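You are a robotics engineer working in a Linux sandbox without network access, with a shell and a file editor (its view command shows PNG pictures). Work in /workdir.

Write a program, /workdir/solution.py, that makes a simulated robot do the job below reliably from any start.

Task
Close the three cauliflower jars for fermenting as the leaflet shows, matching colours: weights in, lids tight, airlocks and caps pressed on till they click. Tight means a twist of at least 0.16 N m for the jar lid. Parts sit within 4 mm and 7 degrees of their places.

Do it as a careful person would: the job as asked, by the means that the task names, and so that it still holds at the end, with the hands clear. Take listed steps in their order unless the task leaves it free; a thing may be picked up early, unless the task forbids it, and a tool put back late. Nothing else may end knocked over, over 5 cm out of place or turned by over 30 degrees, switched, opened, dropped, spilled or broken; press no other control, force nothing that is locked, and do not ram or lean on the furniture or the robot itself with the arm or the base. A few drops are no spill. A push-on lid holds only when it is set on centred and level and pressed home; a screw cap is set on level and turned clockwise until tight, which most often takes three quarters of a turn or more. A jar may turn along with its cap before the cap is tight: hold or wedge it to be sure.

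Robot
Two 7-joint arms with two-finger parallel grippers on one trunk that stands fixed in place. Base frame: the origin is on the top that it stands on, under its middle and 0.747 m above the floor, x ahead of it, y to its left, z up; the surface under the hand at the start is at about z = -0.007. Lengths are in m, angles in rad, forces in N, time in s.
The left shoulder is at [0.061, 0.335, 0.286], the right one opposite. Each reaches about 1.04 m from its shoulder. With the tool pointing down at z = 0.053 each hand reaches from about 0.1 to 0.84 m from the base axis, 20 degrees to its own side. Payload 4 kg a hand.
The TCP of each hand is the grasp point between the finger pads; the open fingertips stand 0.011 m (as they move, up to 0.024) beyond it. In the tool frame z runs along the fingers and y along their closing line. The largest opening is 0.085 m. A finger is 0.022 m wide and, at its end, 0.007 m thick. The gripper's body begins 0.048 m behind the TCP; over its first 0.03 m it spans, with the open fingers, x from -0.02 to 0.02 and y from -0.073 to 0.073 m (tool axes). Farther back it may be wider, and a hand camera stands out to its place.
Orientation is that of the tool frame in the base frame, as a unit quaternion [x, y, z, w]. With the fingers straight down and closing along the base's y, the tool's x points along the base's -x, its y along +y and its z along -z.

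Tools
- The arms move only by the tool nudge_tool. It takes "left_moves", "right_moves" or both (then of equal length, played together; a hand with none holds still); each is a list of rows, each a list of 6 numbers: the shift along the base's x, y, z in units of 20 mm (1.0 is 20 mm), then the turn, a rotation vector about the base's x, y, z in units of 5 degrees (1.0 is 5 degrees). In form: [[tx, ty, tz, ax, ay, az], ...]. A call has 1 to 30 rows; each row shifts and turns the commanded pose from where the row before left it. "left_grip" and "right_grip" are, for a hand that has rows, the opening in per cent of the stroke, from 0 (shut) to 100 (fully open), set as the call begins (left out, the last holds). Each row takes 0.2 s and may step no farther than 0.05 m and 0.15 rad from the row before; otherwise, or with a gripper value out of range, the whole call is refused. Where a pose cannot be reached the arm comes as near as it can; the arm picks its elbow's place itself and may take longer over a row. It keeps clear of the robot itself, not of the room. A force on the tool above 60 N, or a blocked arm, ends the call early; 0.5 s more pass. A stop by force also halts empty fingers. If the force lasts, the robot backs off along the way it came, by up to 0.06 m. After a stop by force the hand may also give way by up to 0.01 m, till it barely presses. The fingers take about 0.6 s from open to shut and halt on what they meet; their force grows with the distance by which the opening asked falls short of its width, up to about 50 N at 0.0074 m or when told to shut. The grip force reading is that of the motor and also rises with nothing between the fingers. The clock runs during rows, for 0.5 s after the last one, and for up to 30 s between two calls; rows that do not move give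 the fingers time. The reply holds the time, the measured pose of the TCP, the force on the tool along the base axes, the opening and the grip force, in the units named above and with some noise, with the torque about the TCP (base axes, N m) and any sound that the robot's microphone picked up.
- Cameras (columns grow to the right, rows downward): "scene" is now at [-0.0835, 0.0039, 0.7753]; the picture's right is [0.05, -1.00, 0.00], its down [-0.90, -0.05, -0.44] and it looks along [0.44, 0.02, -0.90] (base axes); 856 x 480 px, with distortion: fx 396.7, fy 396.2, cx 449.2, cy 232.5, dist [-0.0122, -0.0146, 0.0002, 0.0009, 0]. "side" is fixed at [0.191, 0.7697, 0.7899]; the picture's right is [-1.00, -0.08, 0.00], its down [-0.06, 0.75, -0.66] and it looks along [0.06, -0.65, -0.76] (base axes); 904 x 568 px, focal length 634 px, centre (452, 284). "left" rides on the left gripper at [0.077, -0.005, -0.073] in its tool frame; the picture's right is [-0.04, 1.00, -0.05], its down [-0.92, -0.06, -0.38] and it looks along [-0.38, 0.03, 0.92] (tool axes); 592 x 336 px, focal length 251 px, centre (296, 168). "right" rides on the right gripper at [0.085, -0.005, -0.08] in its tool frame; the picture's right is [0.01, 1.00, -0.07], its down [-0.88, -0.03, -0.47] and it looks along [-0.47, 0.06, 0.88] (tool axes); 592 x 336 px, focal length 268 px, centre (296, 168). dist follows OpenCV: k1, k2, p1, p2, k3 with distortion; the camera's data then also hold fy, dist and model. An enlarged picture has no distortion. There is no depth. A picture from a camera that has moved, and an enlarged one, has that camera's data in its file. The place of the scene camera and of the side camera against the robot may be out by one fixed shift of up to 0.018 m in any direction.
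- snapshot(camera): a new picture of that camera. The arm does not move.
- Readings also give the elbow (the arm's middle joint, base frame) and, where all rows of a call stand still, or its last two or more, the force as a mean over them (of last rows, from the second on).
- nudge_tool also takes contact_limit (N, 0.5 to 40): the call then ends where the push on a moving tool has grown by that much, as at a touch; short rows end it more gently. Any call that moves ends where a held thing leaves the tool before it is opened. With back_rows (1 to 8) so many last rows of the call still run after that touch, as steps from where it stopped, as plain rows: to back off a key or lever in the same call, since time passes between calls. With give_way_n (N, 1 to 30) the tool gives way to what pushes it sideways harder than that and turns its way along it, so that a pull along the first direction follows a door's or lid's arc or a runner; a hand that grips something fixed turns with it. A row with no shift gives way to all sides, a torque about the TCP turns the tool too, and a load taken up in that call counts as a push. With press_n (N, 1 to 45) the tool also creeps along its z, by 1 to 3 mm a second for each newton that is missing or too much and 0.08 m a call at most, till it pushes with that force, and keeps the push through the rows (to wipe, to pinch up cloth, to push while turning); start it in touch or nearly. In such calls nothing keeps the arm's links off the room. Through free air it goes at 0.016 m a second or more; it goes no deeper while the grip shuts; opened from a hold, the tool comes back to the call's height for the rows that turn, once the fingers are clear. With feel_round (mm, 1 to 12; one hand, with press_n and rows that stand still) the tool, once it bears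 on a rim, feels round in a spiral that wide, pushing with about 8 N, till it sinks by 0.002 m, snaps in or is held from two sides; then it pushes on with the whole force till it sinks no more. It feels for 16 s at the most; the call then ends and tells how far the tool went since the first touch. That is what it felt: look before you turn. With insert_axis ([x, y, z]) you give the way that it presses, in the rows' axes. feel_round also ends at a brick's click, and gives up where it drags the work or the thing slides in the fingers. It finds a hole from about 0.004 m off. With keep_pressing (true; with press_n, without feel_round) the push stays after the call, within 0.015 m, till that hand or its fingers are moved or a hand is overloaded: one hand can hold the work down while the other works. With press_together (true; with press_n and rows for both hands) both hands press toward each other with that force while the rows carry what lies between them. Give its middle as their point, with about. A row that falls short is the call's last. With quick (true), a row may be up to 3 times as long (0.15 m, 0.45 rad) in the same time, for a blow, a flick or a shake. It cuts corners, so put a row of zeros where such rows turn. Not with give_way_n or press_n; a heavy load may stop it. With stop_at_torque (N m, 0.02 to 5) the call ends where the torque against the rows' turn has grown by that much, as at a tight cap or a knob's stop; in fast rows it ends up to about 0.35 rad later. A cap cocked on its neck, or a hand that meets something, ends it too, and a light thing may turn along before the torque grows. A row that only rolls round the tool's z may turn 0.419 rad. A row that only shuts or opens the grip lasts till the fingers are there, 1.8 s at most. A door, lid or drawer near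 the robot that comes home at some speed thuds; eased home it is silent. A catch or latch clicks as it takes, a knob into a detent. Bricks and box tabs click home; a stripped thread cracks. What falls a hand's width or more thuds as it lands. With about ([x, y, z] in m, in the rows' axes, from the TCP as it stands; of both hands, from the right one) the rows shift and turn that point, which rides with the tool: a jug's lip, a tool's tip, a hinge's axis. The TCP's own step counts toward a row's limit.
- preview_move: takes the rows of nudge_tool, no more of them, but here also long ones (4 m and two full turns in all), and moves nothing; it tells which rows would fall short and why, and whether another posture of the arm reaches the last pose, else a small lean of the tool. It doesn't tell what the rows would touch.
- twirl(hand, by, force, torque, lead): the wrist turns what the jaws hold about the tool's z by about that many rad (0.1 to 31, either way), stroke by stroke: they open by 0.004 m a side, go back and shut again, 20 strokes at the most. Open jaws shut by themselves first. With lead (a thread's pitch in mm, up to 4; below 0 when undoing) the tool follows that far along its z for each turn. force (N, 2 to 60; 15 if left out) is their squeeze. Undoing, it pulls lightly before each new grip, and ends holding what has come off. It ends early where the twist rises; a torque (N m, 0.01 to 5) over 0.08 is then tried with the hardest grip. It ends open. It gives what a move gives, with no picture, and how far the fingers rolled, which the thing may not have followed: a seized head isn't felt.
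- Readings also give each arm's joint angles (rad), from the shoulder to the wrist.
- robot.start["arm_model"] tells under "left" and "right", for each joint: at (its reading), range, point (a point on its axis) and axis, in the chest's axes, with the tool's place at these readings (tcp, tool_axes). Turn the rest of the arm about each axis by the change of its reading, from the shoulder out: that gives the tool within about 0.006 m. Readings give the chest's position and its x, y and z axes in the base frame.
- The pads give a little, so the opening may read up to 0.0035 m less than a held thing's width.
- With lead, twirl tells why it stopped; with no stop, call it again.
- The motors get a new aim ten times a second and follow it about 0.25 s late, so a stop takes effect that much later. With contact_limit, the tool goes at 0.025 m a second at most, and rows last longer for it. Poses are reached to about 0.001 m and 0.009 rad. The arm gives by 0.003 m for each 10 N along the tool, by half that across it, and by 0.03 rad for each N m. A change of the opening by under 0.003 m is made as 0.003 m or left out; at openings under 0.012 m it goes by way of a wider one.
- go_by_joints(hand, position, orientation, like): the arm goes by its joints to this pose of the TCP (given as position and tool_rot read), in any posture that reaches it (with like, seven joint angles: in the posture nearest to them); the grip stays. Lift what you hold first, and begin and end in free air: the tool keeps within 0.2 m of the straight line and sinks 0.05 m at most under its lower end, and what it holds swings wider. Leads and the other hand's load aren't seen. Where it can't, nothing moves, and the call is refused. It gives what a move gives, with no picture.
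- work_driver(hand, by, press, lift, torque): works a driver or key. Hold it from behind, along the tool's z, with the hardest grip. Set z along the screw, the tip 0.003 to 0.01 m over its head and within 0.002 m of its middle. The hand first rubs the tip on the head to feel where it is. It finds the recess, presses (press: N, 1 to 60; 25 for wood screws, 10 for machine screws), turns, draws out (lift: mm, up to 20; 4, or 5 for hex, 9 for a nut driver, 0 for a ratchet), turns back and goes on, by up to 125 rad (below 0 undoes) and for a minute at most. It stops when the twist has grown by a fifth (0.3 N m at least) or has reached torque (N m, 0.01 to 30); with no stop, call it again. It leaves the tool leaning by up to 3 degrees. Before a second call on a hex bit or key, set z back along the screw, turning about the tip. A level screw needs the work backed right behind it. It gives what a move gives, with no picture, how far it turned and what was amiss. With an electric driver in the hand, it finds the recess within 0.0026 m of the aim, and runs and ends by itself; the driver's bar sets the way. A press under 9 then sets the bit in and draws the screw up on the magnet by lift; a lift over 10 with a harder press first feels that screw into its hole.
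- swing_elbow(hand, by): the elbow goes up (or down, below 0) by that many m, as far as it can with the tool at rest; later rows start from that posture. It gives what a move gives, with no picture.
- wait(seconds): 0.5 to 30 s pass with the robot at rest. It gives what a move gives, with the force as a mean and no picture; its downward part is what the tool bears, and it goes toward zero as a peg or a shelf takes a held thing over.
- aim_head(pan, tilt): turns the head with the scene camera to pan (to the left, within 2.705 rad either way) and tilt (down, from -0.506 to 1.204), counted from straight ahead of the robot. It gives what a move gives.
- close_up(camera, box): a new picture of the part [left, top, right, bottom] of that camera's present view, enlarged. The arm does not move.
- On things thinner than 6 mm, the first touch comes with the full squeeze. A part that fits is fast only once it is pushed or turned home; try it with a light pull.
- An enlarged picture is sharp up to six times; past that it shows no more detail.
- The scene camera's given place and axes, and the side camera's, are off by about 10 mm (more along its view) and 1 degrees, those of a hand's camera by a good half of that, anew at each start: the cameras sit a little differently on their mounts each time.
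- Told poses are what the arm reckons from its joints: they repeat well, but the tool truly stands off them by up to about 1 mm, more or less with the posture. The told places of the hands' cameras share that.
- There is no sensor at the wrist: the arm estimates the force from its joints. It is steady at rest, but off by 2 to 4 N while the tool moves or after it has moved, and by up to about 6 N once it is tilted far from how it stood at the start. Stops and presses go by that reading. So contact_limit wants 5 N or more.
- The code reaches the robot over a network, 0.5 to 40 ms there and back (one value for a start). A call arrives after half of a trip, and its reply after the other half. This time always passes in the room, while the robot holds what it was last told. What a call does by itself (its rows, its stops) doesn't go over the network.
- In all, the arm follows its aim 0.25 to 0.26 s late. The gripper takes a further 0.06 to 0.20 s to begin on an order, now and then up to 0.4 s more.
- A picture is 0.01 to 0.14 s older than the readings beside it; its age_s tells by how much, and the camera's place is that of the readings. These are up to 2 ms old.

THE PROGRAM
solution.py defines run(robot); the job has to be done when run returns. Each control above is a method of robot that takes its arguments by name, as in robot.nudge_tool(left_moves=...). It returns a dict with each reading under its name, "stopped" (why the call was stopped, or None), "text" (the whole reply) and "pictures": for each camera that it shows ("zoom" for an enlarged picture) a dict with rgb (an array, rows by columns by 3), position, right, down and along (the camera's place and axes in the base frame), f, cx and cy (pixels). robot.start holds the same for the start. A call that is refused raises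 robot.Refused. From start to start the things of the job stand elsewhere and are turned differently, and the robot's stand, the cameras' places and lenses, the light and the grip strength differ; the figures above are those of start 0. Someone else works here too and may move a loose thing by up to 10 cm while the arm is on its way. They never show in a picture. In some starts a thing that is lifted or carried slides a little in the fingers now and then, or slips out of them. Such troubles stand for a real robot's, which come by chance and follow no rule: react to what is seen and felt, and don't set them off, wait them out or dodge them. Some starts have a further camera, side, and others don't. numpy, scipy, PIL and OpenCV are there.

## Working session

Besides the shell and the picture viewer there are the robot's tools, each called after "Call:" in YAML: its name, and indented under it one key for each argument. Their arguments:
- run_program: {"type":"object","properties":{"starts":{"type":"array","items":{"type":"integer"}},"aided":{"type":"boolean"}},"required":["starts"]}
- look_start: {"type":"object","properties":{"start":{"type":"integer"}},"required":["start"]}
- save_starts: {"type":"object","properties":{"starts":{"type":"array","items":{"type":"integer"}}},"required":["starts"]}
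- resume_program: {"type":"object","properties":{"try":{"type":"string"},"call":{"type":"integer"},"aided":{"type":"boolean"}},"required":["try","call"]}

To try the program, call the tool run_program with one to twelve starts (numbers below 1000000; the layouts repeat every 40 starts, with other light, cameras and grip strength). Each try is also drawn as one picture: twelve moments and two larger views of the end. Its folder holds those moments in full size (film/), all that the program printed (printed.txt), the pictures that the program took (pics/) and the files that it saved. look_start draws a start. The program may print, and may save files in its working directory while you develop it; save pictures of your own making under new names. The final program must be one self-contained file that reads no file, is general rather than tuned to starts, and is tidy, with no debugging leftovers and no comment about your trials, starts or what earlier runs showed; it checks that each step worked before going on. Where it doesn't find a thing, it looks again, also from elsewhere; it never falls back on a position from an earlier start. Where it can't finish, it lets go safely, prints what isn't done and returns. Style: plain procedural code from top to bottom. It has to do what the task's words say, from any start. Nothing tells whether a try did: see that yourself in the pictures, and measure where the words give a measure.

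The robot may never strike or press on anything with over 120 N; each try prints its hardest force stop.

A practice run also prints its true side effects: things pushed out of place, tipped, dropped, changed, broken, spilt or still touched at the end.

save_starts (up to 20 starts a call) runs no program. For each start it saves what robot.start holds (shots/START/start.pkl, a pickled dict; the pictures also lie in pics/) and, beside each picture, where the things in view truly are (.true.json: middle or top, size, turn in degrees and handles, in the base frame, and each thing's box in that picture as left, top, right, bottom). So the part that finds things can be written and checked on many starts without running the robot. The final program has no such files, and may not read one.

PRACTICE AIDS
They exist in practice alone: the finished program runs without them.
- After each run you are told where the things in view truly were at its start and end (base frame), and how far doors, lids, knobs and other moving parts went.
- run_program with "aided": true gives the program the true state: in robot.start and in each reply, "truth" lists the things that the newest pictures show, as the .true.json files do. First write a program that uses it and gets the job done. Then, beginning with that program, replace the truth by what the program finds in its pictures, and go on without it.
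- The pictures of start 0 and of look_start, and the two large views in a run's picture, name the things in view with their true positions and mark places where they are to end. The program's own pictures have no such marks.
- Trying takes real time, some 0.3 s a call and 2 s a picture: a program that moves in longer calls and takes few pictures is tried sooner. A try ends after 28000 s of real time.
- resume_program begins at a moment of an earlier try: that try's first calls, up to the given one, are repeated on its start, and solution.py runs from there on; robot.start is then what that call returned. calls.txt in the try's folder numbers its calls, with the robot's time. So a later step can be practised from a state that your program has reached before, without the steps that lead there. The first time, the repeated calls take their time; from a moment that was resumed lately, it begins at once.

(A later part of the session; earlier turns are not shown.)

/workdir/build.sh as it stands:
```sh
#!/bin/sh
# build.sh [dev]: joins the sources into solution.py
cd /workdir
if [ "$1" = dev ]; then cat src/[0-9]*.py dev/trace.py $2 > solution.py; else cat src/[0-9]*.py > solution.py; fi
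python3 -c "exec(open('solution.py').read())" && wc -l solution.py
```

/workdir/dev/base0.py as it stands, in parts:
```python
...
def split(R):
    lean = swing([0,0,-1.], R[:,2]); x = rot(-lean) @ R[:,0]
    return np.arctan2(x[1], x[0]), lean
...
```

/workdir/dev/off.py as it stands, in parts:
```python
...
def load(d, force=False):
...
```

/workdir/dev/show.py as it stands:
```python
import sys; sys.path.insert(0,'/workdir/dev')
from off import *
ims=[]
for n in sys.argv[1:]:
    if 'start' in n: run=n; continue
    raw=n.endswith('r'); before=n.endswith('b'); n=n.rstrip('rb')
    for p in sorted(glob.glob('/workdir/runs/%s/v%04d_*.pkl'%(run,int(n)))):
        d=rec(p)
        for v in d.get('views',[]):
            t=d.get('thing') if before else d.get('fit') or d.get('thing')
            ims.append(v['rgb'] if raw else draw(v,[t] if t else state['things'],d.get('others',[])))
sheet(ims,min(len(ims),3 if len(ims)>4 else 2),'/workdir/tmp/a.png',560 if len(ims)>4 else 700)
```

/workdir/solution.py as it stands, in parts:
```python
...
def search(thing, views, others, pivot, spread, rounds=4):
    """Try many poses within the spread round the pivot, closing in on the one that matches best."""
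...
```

Call:
run_program:
  starts: [23,126,91,80,61,90,103,104]
  aided: true

```text
start 23: the program ran to its end; ended at 901 s after 485 calls; force stops 0; side effects: none; picture: runs/029_start23/film.png
truly, at the start (base frame, m): jar holder middle [0.322, 0.049, 0.015], turned 4.0 degrees; turmeric cauliflower jar middle [0.37, 0.301, 0.06], turned 159.0 degrees; pickle weight middle [0.314, 0.427, 0.015], turned 110.0 degrees; beet cauliflower jar middle [0.402, 0.204, 0.06], turned 23.0 degrees; pickle weight middle [0.244, 0.287, 0.011], turned 169.0 degrees; chilli cauliflower jar middle [0.46, 0.411, 0.06], turned -166.0 degrees; pickle weight middle [0.23, -0.141, 0.015], turned -57.0 degrees; jar lid middle [0.291, -0.366, 0.02], turned -178.0 degrees; airlock middle [0.494, -0.125, 0.012], turned -130.0 degrees; airlock cap middle [0.273, 0.227, 0.011], turned -44.0 degrees; jar lid middle [0.342, -0.175, 0.02], turned -32.0 degrees; airlock middle [0.423, -0.234, 0.02], turned 62.0 degrees; airlock cap middle [0.229, -0.247, 0.011], turned -147.0 degrees; jar lid middle [0.315, -0.266, 0.02], turned 161.0 degrees; airlock middle [0.368, -0.336, 0.02], turned 111.0 degrees; airlock cap middle [0.222, -0.32, 0.011], turned -171.0 degrees
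truly, at the end (base frame, m): jar holder middle [0.322, 0.048, 0.015], turned 3.0 degrees; turmeric cauliflower jar middle [0.235, 0.043, 0.066], turned 93.0 degrees; pickle weight middle [0.235, 0.043, 0.11], turned 23.0 degrees; beet cauliflower jar middle [0.322, 0.048, 0.066], turned 92.0 degrees; pickle weight middle [0.409, 0.054, 0.11], turned 127.0 degrees; chilli cauliflower jar middle [0.41, 0.054, 0.066], turned -178.0 degrees; pickle weight middle [0.321, 0.048, 0.11], turned -52.0 degrees; jar lid middle [0.235, 0.043, 0.122], turned 72.0 degrees; airlock middle [0.235, 0.043, 0.159], turned 81.0 degrees; airlock cap middle [0.235, 0.043, 0.191], turned -85.0 degrees; jar lid middle [0.322, 0.048, 0.122], turned -164.0 degrees; airlock middle [0.322, 0.048, 0.159], turned -30.0 degrees; airlock cap middle [0.322, 0.048, 0.191], turned -120.0 degrees; jar lid middle [0.41, 0.054, 0.122], turned 28.0 degrees; airlock middle [0.41, 0.054, 0.159], turned -127.0 degrees; airlock cap middle [0.41, 0.054, 0.191], turned -128.0 degrees
The yellow jar is closed.
The purple jar is closed.
The red jar is closed.

start 126: the program ran to its end; ended at 1105 s after 530 calls; force stops 0; side effects: none; picture: runs/029_start126/film.png
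truly, at the start (base frame, m): jar holder middle [0.285, -0.045, 0.018], turned -23.0 degrees; turmeric cauliflower jar middle [0.344, 0.232, 0.063], turned -41.0 degrees; pickle weight middle [0.254, 0.238, 0.018], turned -151.0 degrees; beet cauliflower jar middle [0.307, 0.164, 0.063], turned -115.0 degrees; pickle weight middle [0.193, 0.217, 0.018], turned 60.0 degrees; chilli cauliflower jar middle [0.358, 0.322, 0.063], turned -119.0 degrees; pickle weight middle [0.283, -0.401, 0.018], turned 99.0 degrees; jar lid middle [0.374, -0.26, 0.024], turned -131.0 degrees; airlock middle [0.292, -0.318, 0.024], turned -87.0 degrees; airlock cap middle [0.249, -0.27, 0.014], turned -94.0 degrees; jar lid middle [0.374, -0.462, 0.024], turned -57.0 degrees; airlock middle [0.479, -0.319, 0.023], turned -176.0 degrees; airlock cap middle [0.267, 0.354, 0.014], turned 149.0 degrees; jar lid middle [0.37, -0.344, 0.024], turned -76.0 degrees; airlock middle [0.464, -0.396, 0.024], turned -127.0 degrees; airlock cap middle [0.223, -0.205, 0.006], turned 91.0 degrees
truly, at the end (base frame, m): jar holder middle [0.285, -0.045, 0.018], turned -23.0 degrees; turmeric cauliflower jar middle [0.204, -0.011, 0.069], turned -24.0 degrees; pickle weight middle [0.205, -0.012, 0.113], turned 139.0 degrees; beet cauliflower jar middle [0.284, -0.045, 0.069], turned -114.0 degrees; pickle weight middle [0.365, -0.078, 0.113], turned 105.0 degrees; chilli cauliflower jar middle [0.365, -0.079, 0.069], turned 157.0 degrees; pickle weight middle [0.285, -0.046, 0.113], turned 167.0 degrees; jar lid middle [0.204, -0.011, 0.125], turned 95.0 degrees; airlock middle [0.204, -0.011, 0.162], turned -148.0 degrees; airlock cap middle [0.204, -0.011, 0.194], turned -50.0 degrees; jar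 lid middle [0.284, -0.045, 0.125], turned -149.0 degrees; airlock middle [0.284, -0.045, 0.162], turned -149.0 degrees; airlock cap middle [0.284, -0.045, 0.194], turned 82.0 degrees; jar lid middle [0.365, -0.079, 0.125], turned 147.0 degrees; airlock middle [0.365, -0.079, 0.162], turned -123.0 degrees; airlock cap middle [0.365, -0.079, 0.194], turned 91.0 degrees
yellow jar: stopped in row 7 (left hand): the held thing left the tool; the commanded pose is now the measured one.
purple weight: stopped (left hand): the held thing left the tool; the commanded pose is now the measured one.
The yellow jar is closed.
The purple jar is closed.
The red jar is closed.

start 91: the program ran to its end; ended at 897 s after 449 calls; force stops 0; side effects: none; picture: runs/029_start91/film.png
truly, at the start (base frame, m): jar holder middle [0.321, 0.004, 0.013], turned -161.0 degrees; turmeric cauliflower jar middle [0.351, 0.172, 0.058], turned -117.0 degrees; pickle weight middle [0.345, 0.412, 0.009], turned 101.0 degrees; beet cauliflower jar middle [0.435, 0.276, 0.058], turned -105.0 degrees; pickle weight middle [0.278, 0.228, 0.013], turned 132.0 degrees; chilli cauliflower jar middle [0.43, 0.359, 0.058], turned 168.0 degrees; pickle weight middle [0.276, -0.249, 0.013], turned 101.0 degrees; jar lid middle [0.332, -0.192, 0.019], turned -34.0 degrees; airlock middle [0.425, -0.119, 0.01], turned -178.0 degrees; airlock cap middle [0.269, -0.343, 0.01], turned -44.0 degrees; jar lid middle [0.377, -0.355, 0.019], turned -36.0 degrees; airlock middle [0.393, -0.304, 0.019], turned -136.0 degrees; airlock cap middle [0.316, 0.297, 0.01], turned 12.0 degrees; jar lid middle [0.341, -0.291, 0.019], turned 159.0 degrees; airlock middle [0.453, -0.36,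 0.045], turned -80.0 degrees; airlock cap middle [0.238, -0.145, 0.002], turned 89.0 degrees
truly, at the end (base frame, m): jar holder middle [0.321, 0.004, 0.013], turned -162.0 degrees; turmeric cauliflower jar middle [0.404, 0.031, 0.064], turned -162.0 degrees; pickle weight middle [0.32, 0.004, 0.108], turned 9.0 degrees; beet cauliflower jar middle [0.321, 0.004, 0.064], turned -164.0 degrees; pickle weight middle [0.404, 0.031, 0.108], turned 174.0 degrees; chilli cauliflower jar middle [0.238, -0.023, 0.064], turned 107.0 degrees; pickle weight middle [0.238, -0.024, 0.108], turned 139.0 degrees; jar lid middle [0.404, 0.031, 0.12], turned 164.0 degrees; airlock middle [0.404, 0.031, 0.157], turned -151.0 degrees; airlock cap middle [0.404, 0.031, 0.189], turned -3.0 degrees; jar lid middle [0.321, 0.004, 0.12], turned -133.0 degrees; airlock middle [0.321, 0.004, 0.157], turned -30.0 degrees; airlock cap middle [0.321, 0.004, 0.189], turned -37.0 degrees; jar lid middle [0.238, -0.023, 0.12], turned 21.0 degrees; airlock middle [0.238, -0.023, 0.157], turned -16.0 degrees; airlock cap middle [0.238, -0.023, 0.189], turned 18.0 degrees
The yellow jar is closed.
The purple jar is closed.
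The red jar is closed.

start 80: the program ran to its end; ended at 910 s after 480 calls; force stops 0; side effects: none; picture: runs/029_start80/film.png
truly, at the start (base frame, m): jar holder middle [0.24, 0.041, 0.011], turned 48.0 degrees; turmeric cauliflower jar middle [0.308, 0.341, 0.056], turned 147.0 degrees; pickle weight middle [0.186, 0.328, 0.011], turned -133.0 degrees; beet cauliflower jar middle [0.334, 0.256, 0.056], turned 97.0 degrees; pickle weight middle [0.193, -0.345, 0.011], turned 91.0 degrees; chilli cauliflower jar middle [0.374, 0.457, 0.053], turned 126.0 degrees; pickle weight middle [0.263, 0.221, 0.011], turned 159.0 degrees; jar lid middle [0.29, -0.165, 0.017], turned 44.0 degrees; airlock middle [0.377, -0.21, 0.022], turned -89.0 degrees; airlock cap middle [0.188, 0.414, 0.007], turned -179.0 degrees; jar lid middle [0.286, -0.339, 0.017], turned 10.0 degrees; airlock middle [0.388, -0.265, 0.043], turned -89.0 degrees; airlock cap middle [0.207, -0.241, 0.007], turned 120.0 degrees; jar lid middle [0.3, -0.252, 0.017], turned -20.0 degrees; airlock middle [0.389, -0.353, 0.043], turned -89.0 degrees; airlock cap middle [0.359, -0.101, -0.001], turned 82.0 degrees
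truly, at the end (base frame, m): jar holder middle [0.24, 0.041, 0.011], turned 48.0 degrees; turmeric cauliflower jar middle [0.182, -0.025, 0.062], turned 48.0 degrees; pickle weight middle [0.242, 0.04, 0.106], turned -176.0 degrees; beet cauliflower jar middle [0.241, 0.041, 0.062], turned 47.0 degrees; chilli cauliflower jar middle [0.298, 0.107, 0.062], turned 47.0 degrees; pickle weight middle [0.182, -0.024, 0.106], turned 116.0 degrees; jar lid middle [0.182, -0.025, 0.118], turned -111.0 degrees; airlock middle [0.182, -0.025, 0.155], turned -157.0 degrees; airlock cap middle [0.182, -0.025, 0.187], turned 117.0 degrees; jar lid middle [0.241, 0.041, 0.118], turned -83.0 degrees; airlock middle [0.241, 0.041, 0.155], turned -41.0 degrees; airlock cap middle [0.241, 0.041, 0.187], turned 102.0 degrees; jar lid middle [0.298, 0.107, 0.118], turned -154.0 degrees; airlock middle [0.298, 0.107, 0.155], turned -19.0 degrees; airlock cap middle [0.298, 0.107, 0.187], turned 108.0 degrees; parts board middle [0.298, -0.267, 0.007], turned -89.0 degrees
The yellow jar is closed.
The purple jar is closed.
The red jar is closed.

start 61: the program ran to its end; ended at 853 s after 437 calls; force stops 0; side effects: none; picture: runs/029_start61/film.png
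truly, at the start (base frame, m): jar holder middle [0.346, 0.061, 0.013], turned -101.0 degrees; turmeric cauliflower jar middle [0.439, 0.455, 0.058], turned -119.0 degrees; pickle weight middle [0.258, -0.145, 0.013], turned -74.0 degrees; beet cauliflower jar middle [0.439, 0.329, 0.058], turned 88.0 degrees; pickle weight middle [0.255, 0.4, 0.005], turned 5.0 degrees; chilli cauliflower jar middle [0.405, 0.256, 0.058], turned 149.0 degrees; pickle weight middle [0.24, -0.225, 0.013], turned -124.0 degrees; jar lid middle [0.332, -0.306, 0.019], turned 136.0 degrees; airlock middle [0.357, -0.14, 0.019], turned 57.0 degrees; airlock cap middle [0.29, 0.315, 0.01], turned 16.0 degrees; jar lid middle [0.362, -0.237, 0.019], turned 69.0 degrees; airlock middle [0.461, -0.206, 0.019], turned -96.0 degrees; airlock cap middle [0.314, 0.464, 0.01], turned 125.0 degrees; jar lid middle [0.448, -0.081, 0.011], turned -27.0 degrees; airlock middle [0.429, -0.326, 0.045], turned -97.0 degrees; airlock cap middle [0.278, -0.282, 0.01], turned -58.0 degrees
truly, at the end (base frame, m): jar holder middle [0.346, 0.061, 0.013], turned -101.0 degrees; turmeric cauliflower jar middle [0.363, 0.147, 0.064], turned -103.0 degrees; pickle weight middle [0.364, 0.146, 0.108], turned -63.0 degrees; beet cauliflower jar middle [0.346, 0.061, 0.064], turned 78.0 degrees; pickle weight middle [0.329, -0.026, 0.108], turned -55.0 degrees; chilli cauliflower jar middle [0.328, -0.026, 0.064], turned -12.0 degrees; pickle weight middle [0.347, 0.06, 0.108], turned -90.0 degrees; jar lid middle [0.363, 0.147, 0.12], turned 10.0 degrees; airlock middle [0.363, 0.147, 0.157], turned -83.0 degrees; airlock cap middle [0.363, 0.147, 0.189], turned 5.0 degrees; jar lid middle [0.346, 0.061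, 0.12], turned -79.0 degrees; airlock middle [0.346, 0.061, 0.157], turned -134.0 degrees; airlock cap middle [0.346, 0.061, 0.189], turned 46.0 degrees; jar lid middle [0.328, -0.026, 0.12], turned -105.0 degrees; airlock middle [0.328, -0.026, 0.157], turned -41.0 degrees; airlock cap middle [0.328, -0.026, 0.189], turned -25.0 degrees
The yellow jar is closed.
The purple jar is closed.
The red jar is closed.

start 90: the program ran to its end; ended at 1090 s after 550 calls; force stops 0; side effects: none; picture: runs/029_start90/film.png
truly, at the start (base frame, m): jar holder middle [0.355, 0.029, 0.009], turned 3.0 degrees; turmeric cauliflower jar middle [0.33, 0.305, 0.054], turned 47.0 degrees; pickle weight middle [0.297, 0.509, 0.009], turned 36.0 degrees; beet cauliflower jar middle [0.35, 0.407, 0.054], turned -31.0 degrees; pickle weight middle [0.201, 0.459, 0.006], turned -171.0 degrees; chilli cauliflower jar middle [0.409, 0.476, 0.054], turned 59.0 degrees; pickle weight middle [0.195, -0.144, 0.009], turned 129.0 degrees; jar lid middle [0.284, -0.085, 0.014], turned -145.0 degrees; airlock middle [0.37, -0.153, 0.014], turned -137.0 degrees; airlock cap middle [0.166, -0.272, 0.005], turned 83.0 degrees; jar lid middle [0.286, -0.166, 0.014], turned 60.0 degrees; airlock middle [0.455, -0.246, 0.006], turned 160.0 degrees; airlock cap middle [0.27, 0.336, 0.005], turned -177.0 degrees; jar lid middle [0.331, -0.235, 0.014], turned -38.0 degrees; airlock middle [0.381, -0.045, 0.006], turned 101.0 degrees; airlock cap middle [0.18, -0.076, 0.005], turned 40.0 degrees
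truly, at the end (base frame, m): jar holder middle [0.355, 0.029, 0.009], turned 3.0 degrees; turmeric cauliflower jar middle [0.267, 0.025, 0.06], turned 3.0 degrees; pickle weight middle [0.355, 0.029, 0.104], turned -25.0 degrees; beet cauliflower jar middle [0.355, 0.029, 0.06], turned -88.0 degrees; pickle weight middle [0.444, 0.032, 0.104], turned 77.0 degrees; chilli cauliflower jar middle [0.444, 0.033, 0.06], turned 2.0 degrees; pickle weight middle [0.266, 0.026, 0.104], turned 130.0 degrees; jar lid middle [0.267, 0.025, 0.116], turned 61.0 degrees; airlock middle [0.267, 0.025, 0.153], turned 171.0 degrees; airlock cap middle [0.267, 0.025, 0.185], turned -162.0 degrees; jar lid middle [0.355, 0.029, 0.116], turned -95.0 degrees; airlock middle [0.355, 0.029, 0.153], turned -133.0 degrees; airlock cap middle [0.355, 0.029, 0.185], turned 141.0 degrees; jar lid middle [0.444, 0.033, 0.116], turned 122.0 degrees; airlock middle [0.444, 0.033, 0.153], turned 10.0 degrees; airlock cap middle [0.444, 0.033, 0.185], turned -1.0 degrees
purple airlock: the airlock isn't where it should be.
The yellow jar is closed.
The purple jar is closed.
The red jar is closed.

start 103: the program ran to its end; ended at 956 s after 510 calls; force stops 0; side effects: none; picture: runs/029_start103/film.png
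truly, at the start (base frame, m): jar holder middle [0.322, 0.049, 0.015], turned 4.0 degrees; turmeric cauliflower jar middle [0.37, 0.301, 0.06], turned 159.0 degrees; pickle weight middle [0.314, 0.427, 0.015], turned 110.0 degrees; beet cauliflower jar middle [0.402, 0.204, 0.06], turned 23.0 degrees; pickle weight middle [0.244, 0.287, 0.011], turned 169.0 degrees; chilli cauliflower jar middle [0.46, 0.411, 0.06], turned -166.0 degrees; pickle weight middle [0.23, -0.141, 0.015], turned -57.0 degrees; jar lid middle [0.291, -0.366, 0.02], turned -178.0 degrees; airlock middle [0.494, -0.125, 0.012], turned -130.0 degrees; airlock cap middle [0.273, 0.227, 0.011], turned -44.0 degrees; jar lid middle [0.342, -0.175, 0.02], turned -32.0 degrees; airlock middle [0.423, -0.234, 0.02], turned 62.0 degrees; airlock cap middle [0.229, -0.247, 0.011], turned -147.0 degrees; jar lid middle [0.315, -0.266, 0.02], turned 161.0 degrees; airlock middle [0.368, -0.336, 0.02], turned 111.0 degrees; airlock cap middle [0.222, -0.32, 0.011], turned -171.0 degrees
truly, at the end (base frame, m): jar holder middle [0.322, 0.049, 0.015], turned 4.0 degrees; turmeric cauliflower jar middle [0.234, 0.043, 0.066], turned 92.0 degrees; pickle weight middle [0.233, 0.043, 0.11], turned 19.0 degrees; beet cauliflower jar middle [0.322, 0.049, 0.066], turned 92.0 degrees; pickle weight middle [0.322, 0.048, 0.11], turned 128.0 degrees; chilli cauliflower jar middle [0.41, 0.055, 0.066], turned -177.0 degrees; pickle weight middle [0.41, 0.056, 0.11], turned -53.0 degrees; jar lid middle [0.234, 0.043, 0.122], turned 72.0 degrees; airlock middle [0.234, 0.043, 0.159], turned 81.0 degrees; airlock cap middle [0.234, 0.043, 0.191], turned -86.0 degrees; jar lid middle [0.322, 0.049, 0.122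], turned -165.0 degrees; airlock middle [0.322, 0.049, 0.159], turned -33.0 degrees; airlock cap middle [0.322, 0.049, 0.191], turned -121.0 degrees; jar lid middle [0.41, 0.055, 0.122], turned 16.0 degrees; airlock middle [0.41, 0.055, 0.159], turned -127.0 degrees; airlock cap middle [0.41, 0.055, 0.191], turned -122.0 degrees
red lid: the lid isn't where it should be.
The yellow jar is closed.
The purple jar is closed.
The red jar is closed.

start 104: the program ran to its end; ended at 1280 s after 618 calls; force stops 0; side effects: none; picture: runs/029_start104/film.png
truly, at the start (base frame, m): jar holder middle [0.284, 0.043, 0.017], turned -86.0 degrees; turmeric cauliflower jar middle [0.231, 0.443, 0.062], turned 77.0 degrees; pickle weight middle [0.227, -0.271, 0.016], turned -24.0 degrees; beet cauliflower jar middle [0.279, 0.348, 0.062], turned 94.0 degrees; pickle weight middle [0.179, 0.328, 0.016], turned 166.0 degrees; chilli cauliflower jar middle [0.333, 0.43, 0.062], turned -139.0 degrees; pickle weight middle [0.168, 0.202, 0.008], turned 156.0 degrees; jar lid middle [0.316, -0.343, 0.022], turned 85.0 degrees; airlock middle [0.39, -0.183, 0.022], turned 65.0 degrees; airlock cap middle [0.168, 0.453, 0.013], turned 160.0 degrees; jar lid middle [0.282, -0.148, 0.022], turned 67.0 degrees; airlock middle [0.475, -0.219, 0.014], turned -46.0 degrees; airlock cap middle [0.202, -0.33, 0.013], turned -164.0 degrees; jar lid middle [0.337, -0.231, 0.022], turned 139.0 degrees; airlock middle [0.383, -0.309, 0.022], turned -57.0 degrees; airlock cap middle [0.162, -0.126, 0.005], turned -79.0 degrees
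truly, at the end (base frame, m): jar holder middle [0.283, 0.043, 0.017], turned -87.0 degrees; turmeric cauliflower jar middle [0.278, 0.13, 0.068], turned -88.0 degrees; pickle weight middle [0.279, 0.129, 0.111], turned 0.0 degrees; beet cauliflower jar middle [0.283, 0.044, 0.068], turned 3.0 degrees; pickle weight middle [0.29, -0.045, 0.111], turned 96.0 degrees; chilli cauliflower jar middle [0.289, -0.045, 0.068], turned 91.0 degrees; jar lid middle [0.278, 0.13, 0.123], turned -25.0 degrees; airlock middle [0.278, 0.13, 0.161], turned -126.0 degrees; airlock cap middle [0.278, 0.13, 0.193], turned 73.0 degrees; jar lid middle [0.283, 0.044, 0.123], turned -21.0 degrees; airlock middle [0.283, 0.044, 0.161], turned -120.0 degrees; airlock cap middle [0.283, 0.044, 0.193], turned -115.0 degrees; jar lid middle [0.289, -0.045, 0.123], turned -18.0 degrees; airlock middle [0.289, -0.045, 0.161], turned -94.0 degrees; airlock cap middle [0.289, -0.045, 0.193], turned 174.0 degrees; fermenting leaflet middle [0.528, 0.386, 0.131], turned -94.0 degrees
purple weight: the fingers have missed it.
The yellow jar is closed.
The purple jar is closed.
The red jar is closed.
```

```bash
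cd /workdir && cp -r src tmp/src_029 && python3 dev/dig.py 029 'again|to move.*cost [1234]\.' | cut -c1-170 | grep -v "hold airlock"; python3 - <<'E'
import pickle,glob
for s in (80,104):
    for p in sorted(glob.glob('/workdir/runs/029_start%d/v*_in.pkl'%s)):
        d=pickle.load(open(p,'rb')); print(s,d['result'],d['thing']['pos'].round(3),[(t['centre'],t['tilt']) for t in d['truth'] if 'weight' in t['name']])
E
```

```text
== 029_start23
  jar yellow  86 195.5 hold jar d [0.6 0.2 9.2] [-0.1 0.2 -0.1] m0.65 t0/0 e[-0.3 -0.4 -1.3] w 0.058
  cap yellow  404 784.8 check airlock d [-2. 3.6 0. ] m0.72 t0/0 e[-0.2 -0.6 0. ]
  cap purple  430 821.2 hold cap d [ 2. 0.6 -3.1] [-0.5 3.1 -0.2] m0.87 t3/3 e[0.9 1.1 2.2] w 0.0384
  cap red  485 900.5 END cpu 39
  twirl [9.1, 9.2, 9.2] snap [45, 22, 33, 22, 33, 33]
== 029_start61
  weight red  177 337.1 hold weight d [ 0.5 -0.2 4. ] [0.3 0. 0. ] m0.72 t0/0 e[ 0.1 -0.5 -1. ] w 0.0144
  cap red  437 853.4 END cpu 42
  twirl [9.1, 9.1, 9.2] snap [22, 22, 33, 22, 22, 22]
== 029_start80
  airlock yellow  308 647.0 REFUSED go_by_joints it found no way there; nothing moved
  airlock red  361 732.1 check airlock d [0.7 0.8 0. ] m0.85 t1/0 e[ 0.1 -0.4 -2.6]
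  cap yellow  403 800.6 check airlock d [-1.5 3.4 0. ] m0.72 t0/0 e[-0.7 -0.5 -0.1]
  cap red  480 910.2 END cpu 45
  twirl [9.1, 9.2, 8.9] snap [45, 22, 33, 22, 22, 22]
== 029_start90
  jar red  122 261.3 hold jar d [ 0.7 -0. 5.6] [-0.1 0.2 -0. ] m0.61 t0/0 e[1. 0.2 0.3] w 0.058
  airlock purple  343 735.1 check FAILED airlock m0.63 t90/90 e[-74.2 -15.3 5.4]
  airlock purple  343 735.1 TROUBLE airlock purple the airlock isn't where it should be ['fit_part', 'fetch', 'pick', 'close_on', 'check']
  airlock purple  368 784.2 near airlock [ 541. -109. 8.] guess m0.51 m0.67 t89/90 e[-1.1 0.6 1.8]
  airlock red  423 896.3 check airlock d [ 2.8 -2.4 0. ] m0.72 t90/90 e[-0. 0.7 1.3]
  cap yellow  482 994.1 check airlock d [-2.5 3.4 0. ] m0.86 t0/0 e[-0.7 0.4 0.7]
  cap red  550 1089.7 END cpu 55
  twirl [9.1, 9.1, 10.5] snap [33, 33, 22, 22, 22, 33]
== 029_start91
  airlock purple  324 698.5 REFUSED go_by_joints it found no way there; nothing moved
  cap red  449 896.5 END cpu 47
  twirl [9.3, 9.4, 9.3] snap [33, 33, 22, 22, 22, 22]
== 029_start103
  lid red  273 528.4 check FAILED lid m0.94 t0/0 e[-33.4 -58.5 -0. ]
  lid red  273 528.4 TROUBLE lid red the lid isn't where it should be ['fit_part', 'fetch', 'pick', 'close_on', 'check']
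  lid red  298 574.9 near lid [ 348. -208. 20.] guess m0.95 m0.84 t0/0 e[-0.4 -0.1 -0. ]
  cap red  510 956.4 END cpu 49
  twirl [9.1, 9.2, 9.4] snap [33, 33, 33, 22, 22, 22]
== 029_start104
    76 157.5 found missing [('cap', ['yellow'])]
    137 369.6 near cap [168. 452. 13.] guess m0.82 m0.80 t0/0 e[ 0.2 -0.6 0.3]
  weight purple  234 519.1 check weight d [-0.2 -2.3 0. ] m0.80 t0/0 e[ 1.6 2.4 -0.2]
  weight purple  239 525.3 TROUBLE weight purple the fingers have missed it ['fit_part', 'fetch', 'pick', 'close_on']
  weight purple  264 576.2 near weight [141. 3. 9.] guess m0.79 m0.78 t0/0 e[ 1.1 -0.1 0.8]
  lid red  378 824.9 check jar d [-0.4 -1.5 0. ] m0.56 t1/0 e[-0.3 -2.3 -0.3]
  cap red  618 1280.1 END cpu 125
  twirl [9.1, 9.2, 9.1] snap [22, 33, 22, 22, 22, 22]
== 029_start126
  jar yellow  83 198.5 nudge_tool left [345.1 232.9 221.8] F [ 0.1 1.7 -1.1] w 0.016 stopped in row 7 (left hand): the held thing left the tool; the commanded pose is now
  jar yellow  83 198.5 TROUBLE jar yellow stopped in row 7 (left hand): the held thing left the tool; the commanded pose is now the measured one ['fit_part', 'set_on', 't
  jar yellow  113 279.2 near jar [427. 172. 32.] guess m0.66 m0.67 t96/97 e[ 0.9 0.7 -0.3]
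  jar purple  146 347.5 check jar d [ 0.2 -1.3 0. ] m0.67 t0/0 e[ 1.6 -1.3 -0.8]
  jar red  170 386.9 hold jar d [0.1 0.1 6.1] [0. 0.5 0.6] m0.62 t1/0 e[ 0.8 -0.8 -1.7] w 0.058
  weight purple  210 434.7 go_by_joints left [273.4 10.4 204. ] F [ 1.1 -0.1 0. ] w 0.0 stopped (left hand): the held thing left the tool; the commanded pose is now the m
  weight purple  210 434.7 TROUBLE weight purple stopped (left hand): the held thing left the tool; the commanded pose is now the measured one ['fit_part', 'set_on', 'tra
  weight purple  234 483.5 near weight [381. 47. 10.] guess m0.51 m0.82 t135/134 e[ 0.9 -0.1 -2.4]
  weight red  262 537.5 hold weight d [ 3.6 0.7 -1.8] [ 0.2 -1.4 -0.4] m0.86 t66/68 e[ 0.2 -1. -0.9] w 0.0372
  airlock red  429 942.8 check airlock d [0. 0.3 0. ] m0.77 t90/90 e[ 0.4 -0.3 -2.6]
  cap purple  489 1042.9 check cap d [ 0.5 -1.2 0. ] m0.87 t0/0 e[ 2.3 -0. -0.2]
  cap red  530 1104.6 END cpu 82
  twirl [9.3, 9.3, 8.9] snap [22, 33, 33, 22, 22, 22]
check airlock 55 match [0.61 0.62 0.62 0.78] err [0.7 1.8 1.8]
check cap 55 match [0.51 0.52 0.66 0.84] err [0.9 1.4 2.3]
check holder 24 match [0.85 0.86 0.87 0.92] err [0.9 1.2 1.2]
check jar 97 match [0.56 0.6  0.6  0.71] err [0.8 2.1 2.3]
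check lid 72 match [0.73 0.75 0.77 0.86] err [0.7 1.6 1.6]
check weight 34 match [0.54 0.63 0.65 0.77] err [0.8 1.6 2.9]
hold cap 24 match [0.84 0.85 0.85 0.89] err [1.1 1.6 1.8]
hold jar 26 match [0.53 0.55 0.59 0.63] err [0.9 1.5 1.6]
hold lid 24 match [0.78 0.79 0.83 0.87] err [0.7 1.1 1.2]
hold weight 26 match [0.5  0.53 0.54 0.63] err [0.9 1.5 1.6]
80 True [ 0.182 -0.025  0.007] [([0.186, 0.328, 0.011], 0), ([0.193, -0.345, 0.011], 0), ([0.182, -0.023, 0.106], 0)]
80 True [0.24  0.04  0.007] [([0.241, 0.041, 0.106], 0), ([0.193, -0.345, 0.011], 0), ([0.182, -0.023, 0.106], 0)]
80 True [0.3   0.108 0.007] [([0.241, 0.041, 0.106], 0), ([0.299, 0.107, 0.106], 0), ([0.182, -0.023, 0.106], 0)]
104 True [0.279 0.131 0.013] [([0.279, 0.132, 0.111], 0), ([0.179, 0.328, 0.016], 0), ([0.168, 0.202, 0.008], 0)]
104 True [0.283 0.044 0.013] [([0.279, 0.132, 0.111], 0), ([0.14, 0.003, 0.008], 0), ([0.285, 0.044, 0.111], 0)]
104 True [ 0.29  -0.045  0.013] [([0.279, 0.132, 0.111], 0), ([0.29, -0.044, 0.111], 0), ([0.285, 0.044, 0.111], 0)]
```

View /workdir/runs/029_start104/film.png

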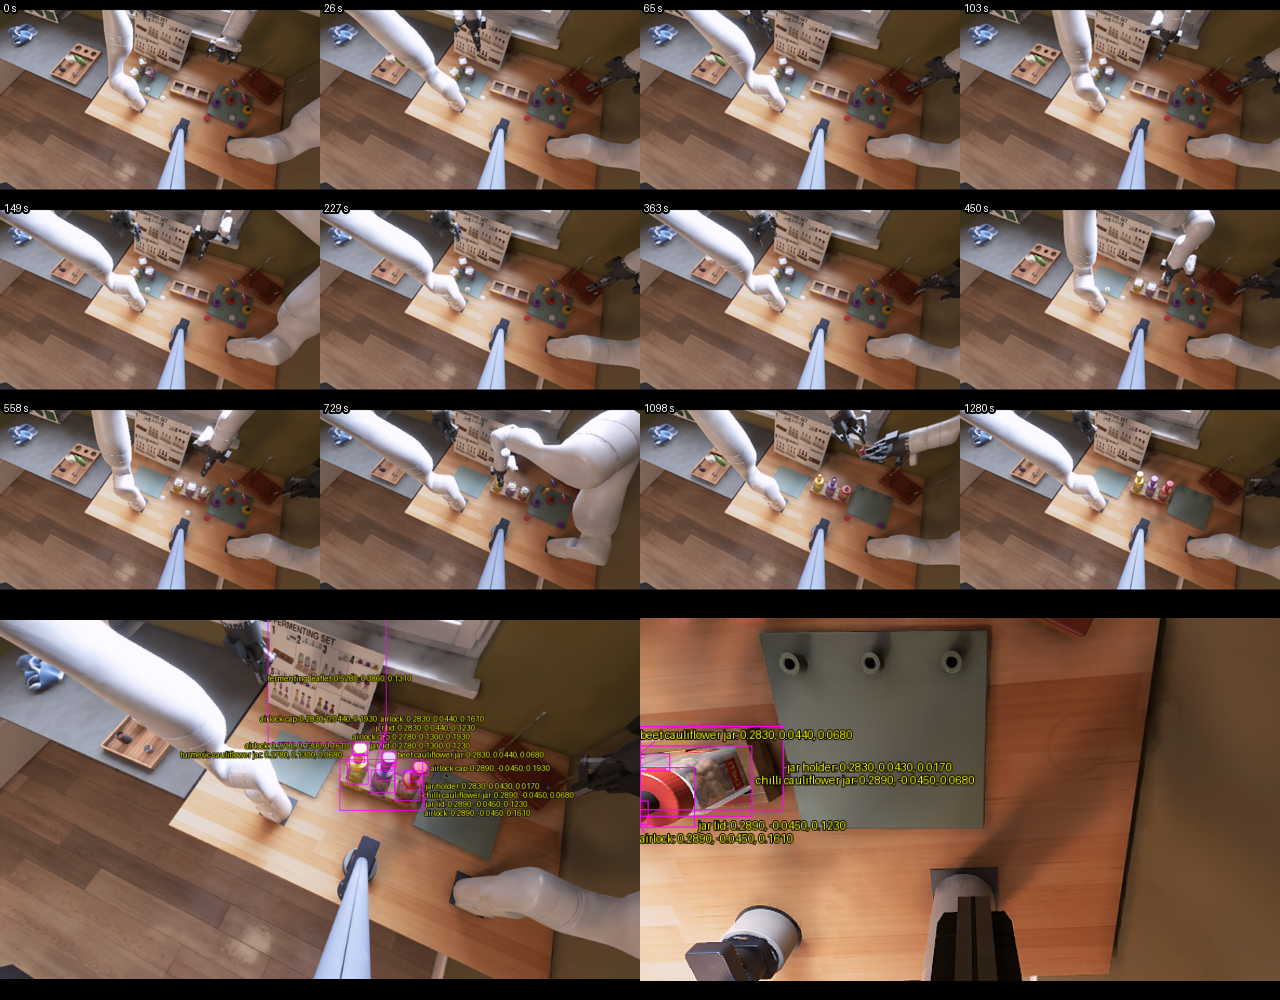

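```bash
cd /workdir && grep -n -A8 "PART weight purple" runs/029_start104/out.txt | head -24 | cut -c1-170; sed -n '/^21[89] /,/^241 /p' runs/029_start104/all.txt | cut -c1-170; ls runs/029_start104 | grep "v02[0-3]"; python3 dev/show.py 029_start104 234 234b
```

```text
31: 218  489.5 PART weight purple cpu 100
32- 219  493.4    grasp weight left to move at [187. 326.  44.] lean 28 open 0.031 cost 2.5
33- 222  497.2    check weight d [-0.2 -0.3  0. ] m0.68 t0/0 e[ 1.2 -0.1  0.8]
34- 230  513.7    grasp weight left upright at [165.  84.  34.] lean 0 open 0.031 cost 0.0
35- 234  519.1    check weight d [-0.2 -2.3  0. ] m0.80 t0/0 e[ 1.6  2.4 -0.2]
36- 239  525.3 TROUBLE weight purple the fingers have missed it ['fit_part', 'fetch', 'pick', 'close_on']
37- 252  553.4    again weight 4 3
38- 264  576.2    near weight [141.   3.   9.] guess m0.79 m0.78 t0/0 e[ 1.1 -0.1  0.8]
39: 264  576.2 PART weight purple cpu 109
40- 264  576.2    grasp weight left to move at [168. 197.  36.] lean 21 open 0.031 cost 2.2
41- 267  588.7    check weight d [-1.3 -0.5  0. ] m0.77 t0/0 e[ 0.4 -0.8  0.8]
42- 275  603.5    grasp weight left upright at [164.  84.  34.] lean 0 open 0.031 cost 0.1
43- 279  610.0    check weight d [-0.2  0.2  0. ] m0.82 t0/0 e[ 0.9 -1.   0.8]
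44- 284  617.4    hold weight d [0.2 0.1 0.1] [-0. -0. -0.] m0.66 t0/0 e[ 0.2 -0.9  0.8] w 0.0148
45- 285  617.4    check jar d [-0.1  0.2  0. ] m0.81 t0/0 e[-0.1 -0.5 -0.3]
46- 293  625.2    check jar d [-0.3  0.2  0. ] m0.83 t0/0 e[-0.4 -0.3 -0.3]
47- 293  625.2 PART weight red cpu 111
219 493.4 go_by right [0. 0. 0. 0. 0. 0.] {} -> [ 299.7 -350.7  319.8] F [ 1.7  0.  -0.5] w 0.0268 j3 0.017 
220 495.7 go_by left [0. 0. 0. 0. 0. 0.] {} -> [187.1 326.5 172. ] F [0.5 0.5 0.6] w 0.0705 j3 -0.005 
221 497.2 nudge left [  0.1  -0.1 -96.4  -0.2  -0.   -0.2] {'left_grip': 36.470588235294116} -> [186.8 326.2  75.2] F [-0.7  0.8  1.3] w 0.0312 j3 -0.002 
223 499.4 nudge left [  0.2  -0.1 -31.1   0.3  -0.2   0.3] {'contact_limit': 7} -> [186.8 326.5  44. ] F [-1.2  1.   1.4] w 0.0312 j3 0.01 
224 500.5 nudge left [0. 0. 0. 0. 0. 0.] {'left_grip': 0.0} -> [186.8 326.5  44. ] F [-0.9  1.6  1.9] w 0.0144 j3 0.01 
225 502.8 nudge left [  0.    0.  145.8   0.    0.    0. ] {} -> [187.2 326.6 190.3] F [-0.8  0.7 -1.3] w 0.0144 j3 -0.012 
226 506.7 go_by left [0. 0. 0. 0. 0. 0.] {} -> [162.   77.7 190.3] F [ 0.5 -0.5 -1.8] w 0.0144 j3 0.021 
227 508.4 nudge left [   0.4   -0.2 -129.3   -0.2   -0.1   -0.2] {} -> [163.   78.   60.8] F [ 1.  -0.5 -1.8] w 0.0144 j3 0.04 
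228 511.9 nudge left [ -0.6  -0.5 -39.8   0.2   0.1   0.2] {'contact_limit': 7} -> [163.1  77.3  36. ] F [ 1.6 -0.3  0.1] w 0.0144 j3 0.042 stopped in row 15 (left hand):
229 512.8 nudge left [0. 0. 0. 0. 0. 0.] {'left_grip': 31.058823529411764} -> [163.1  77.3  35.9] F [ 1.7  0.  -0.2] w 0.0268 j3 0.042 
230 513.7 nudge left [ 0.   0.  30.1  0.   0.   0. ] {} -> [163.3  77.9  66.1] F [ 1.3 -1.5 -1.4] w 0.0268 j3 0.031 
231 515.6 nudge left [  0.    0.  112.9   0.    0.    0. ] {} -> [163.4  77.9 179.4] F [ 0.2  0.3 -3.9] w 0.0268 j3 -0.003 
232 517.6 go_by left [0. 0. 0. 0. 0. 0.] {} -> [164.9  83.7 176.5] F [-0.1 -0.5 -1.4] w 0.0268 j3 0.072 
233 519.1 nudge left [  -0.1    0.1 -103.1    0.1    0.    -0.2] {'left_grip': 36.470588235294116} -> [164.5  84.2  73.4] F [-0.7  0.4  1.9] w 0.0308 j3 -0.012 
235 519.9 nudge left [ 0.1 -2.7  0.  -0.2 -0.1  0.4] {} -> [164.6  81.2  73.8] F [-0.8  1.1  1.9] w 0.0308 j3 -0.009 
236 522.4 nudge left [  0.    0.3 -40.   -0.1   0.   -0.2] {'contact_limit': 7} -> [164.8  80.9  33.1] F [-0.4 -1.1 -0.3] w 0.0308 j3 -0.005 
237 523.1 nudge left [-0.2  0.6  0.7 -0.2  0.1 -0.2] {} -> [164.5  81.3  34.5] F [ 0.7 -1.7 -1. ] w 0.0308 j3 -0.017 
238 524.2 nudge left [0. 0. 0. 0. 0. 0.] {'left_grip': 0.0} -> [164.5  81.4  34.4] F [ 0.6 -1.4 -1. ] w 0.0 j3 -0.017 
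239 525.3 nudge left [0. 0. 0. 0. 0. 0.] {'left_grip': 36.470588235294116} -> [164.5  81.4  34.4] F [ 0.6 -1.4 -1.1] w 0.0308 j3 -0.017 
240 527.3 nudge left [  0.   0. 142.   0.   0.   0.] {} -> [164.9  82.6 177.2] F [-1.2 -1.8  0.9] w 0.0308 j3 -0.056 
241 534.2 go_by left [0. 0. 0. 0. 0. 0.] {} -> [300.1  81.8 299.6] F [-0.7  0.8  0. ] w 0.0308 j3 0.005 
v0200_check.pkl
v0209_hold.pkl
v0210_check.pkl
v0218_check.pkl
v0218_in.pkl
v0218_part.pkl
v0222_check.pkl
v0234_check.pkl
```

View /workdir/tmp/a.png

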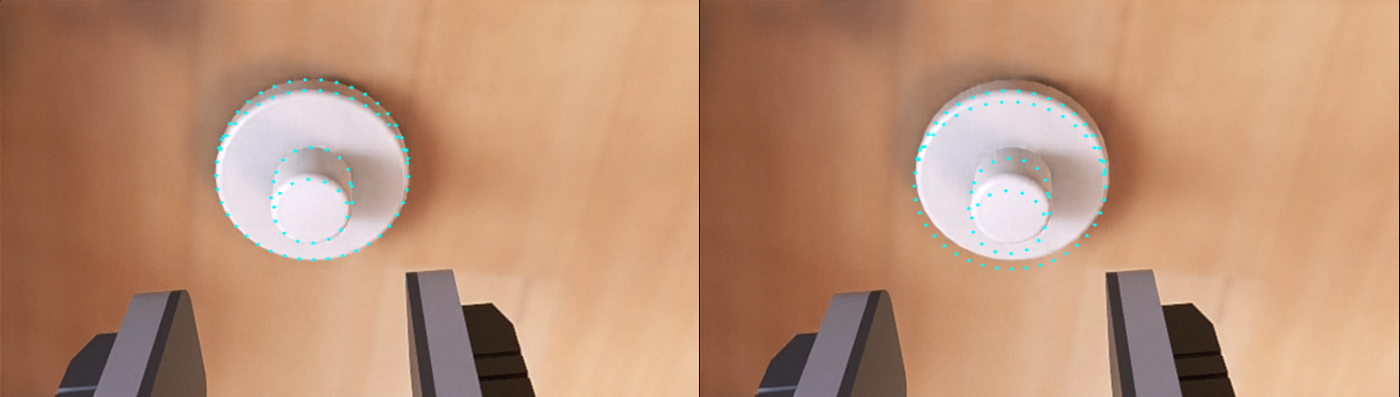

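```bash
cd /workdir && ./build.sh && awk 'length>120' solution.py | wc -l && python3 - <<'E'
import ast,re
s=open('solution.py').read(); t=ast.parse(s)
names=[n.name for n in t.body if isinstance(n,(ast.FunctionDef,ast.ClassDef))]+[x.id for n in t.body if isinstance(n,ast.Assign) for tg in n.targets for x in ast.walk(tg) if isinstance(x,ast.Name)]
print('unused',[n for n in names if len(re.findall(r'\b%s\b'%n,s))<2]); print([l for l in s.split('\n') if re.search(r'truth|open\(|pickle|start \d|trial run|debug',l)])
E
```

```text
1737 solution.py
0
unused []
[]
```

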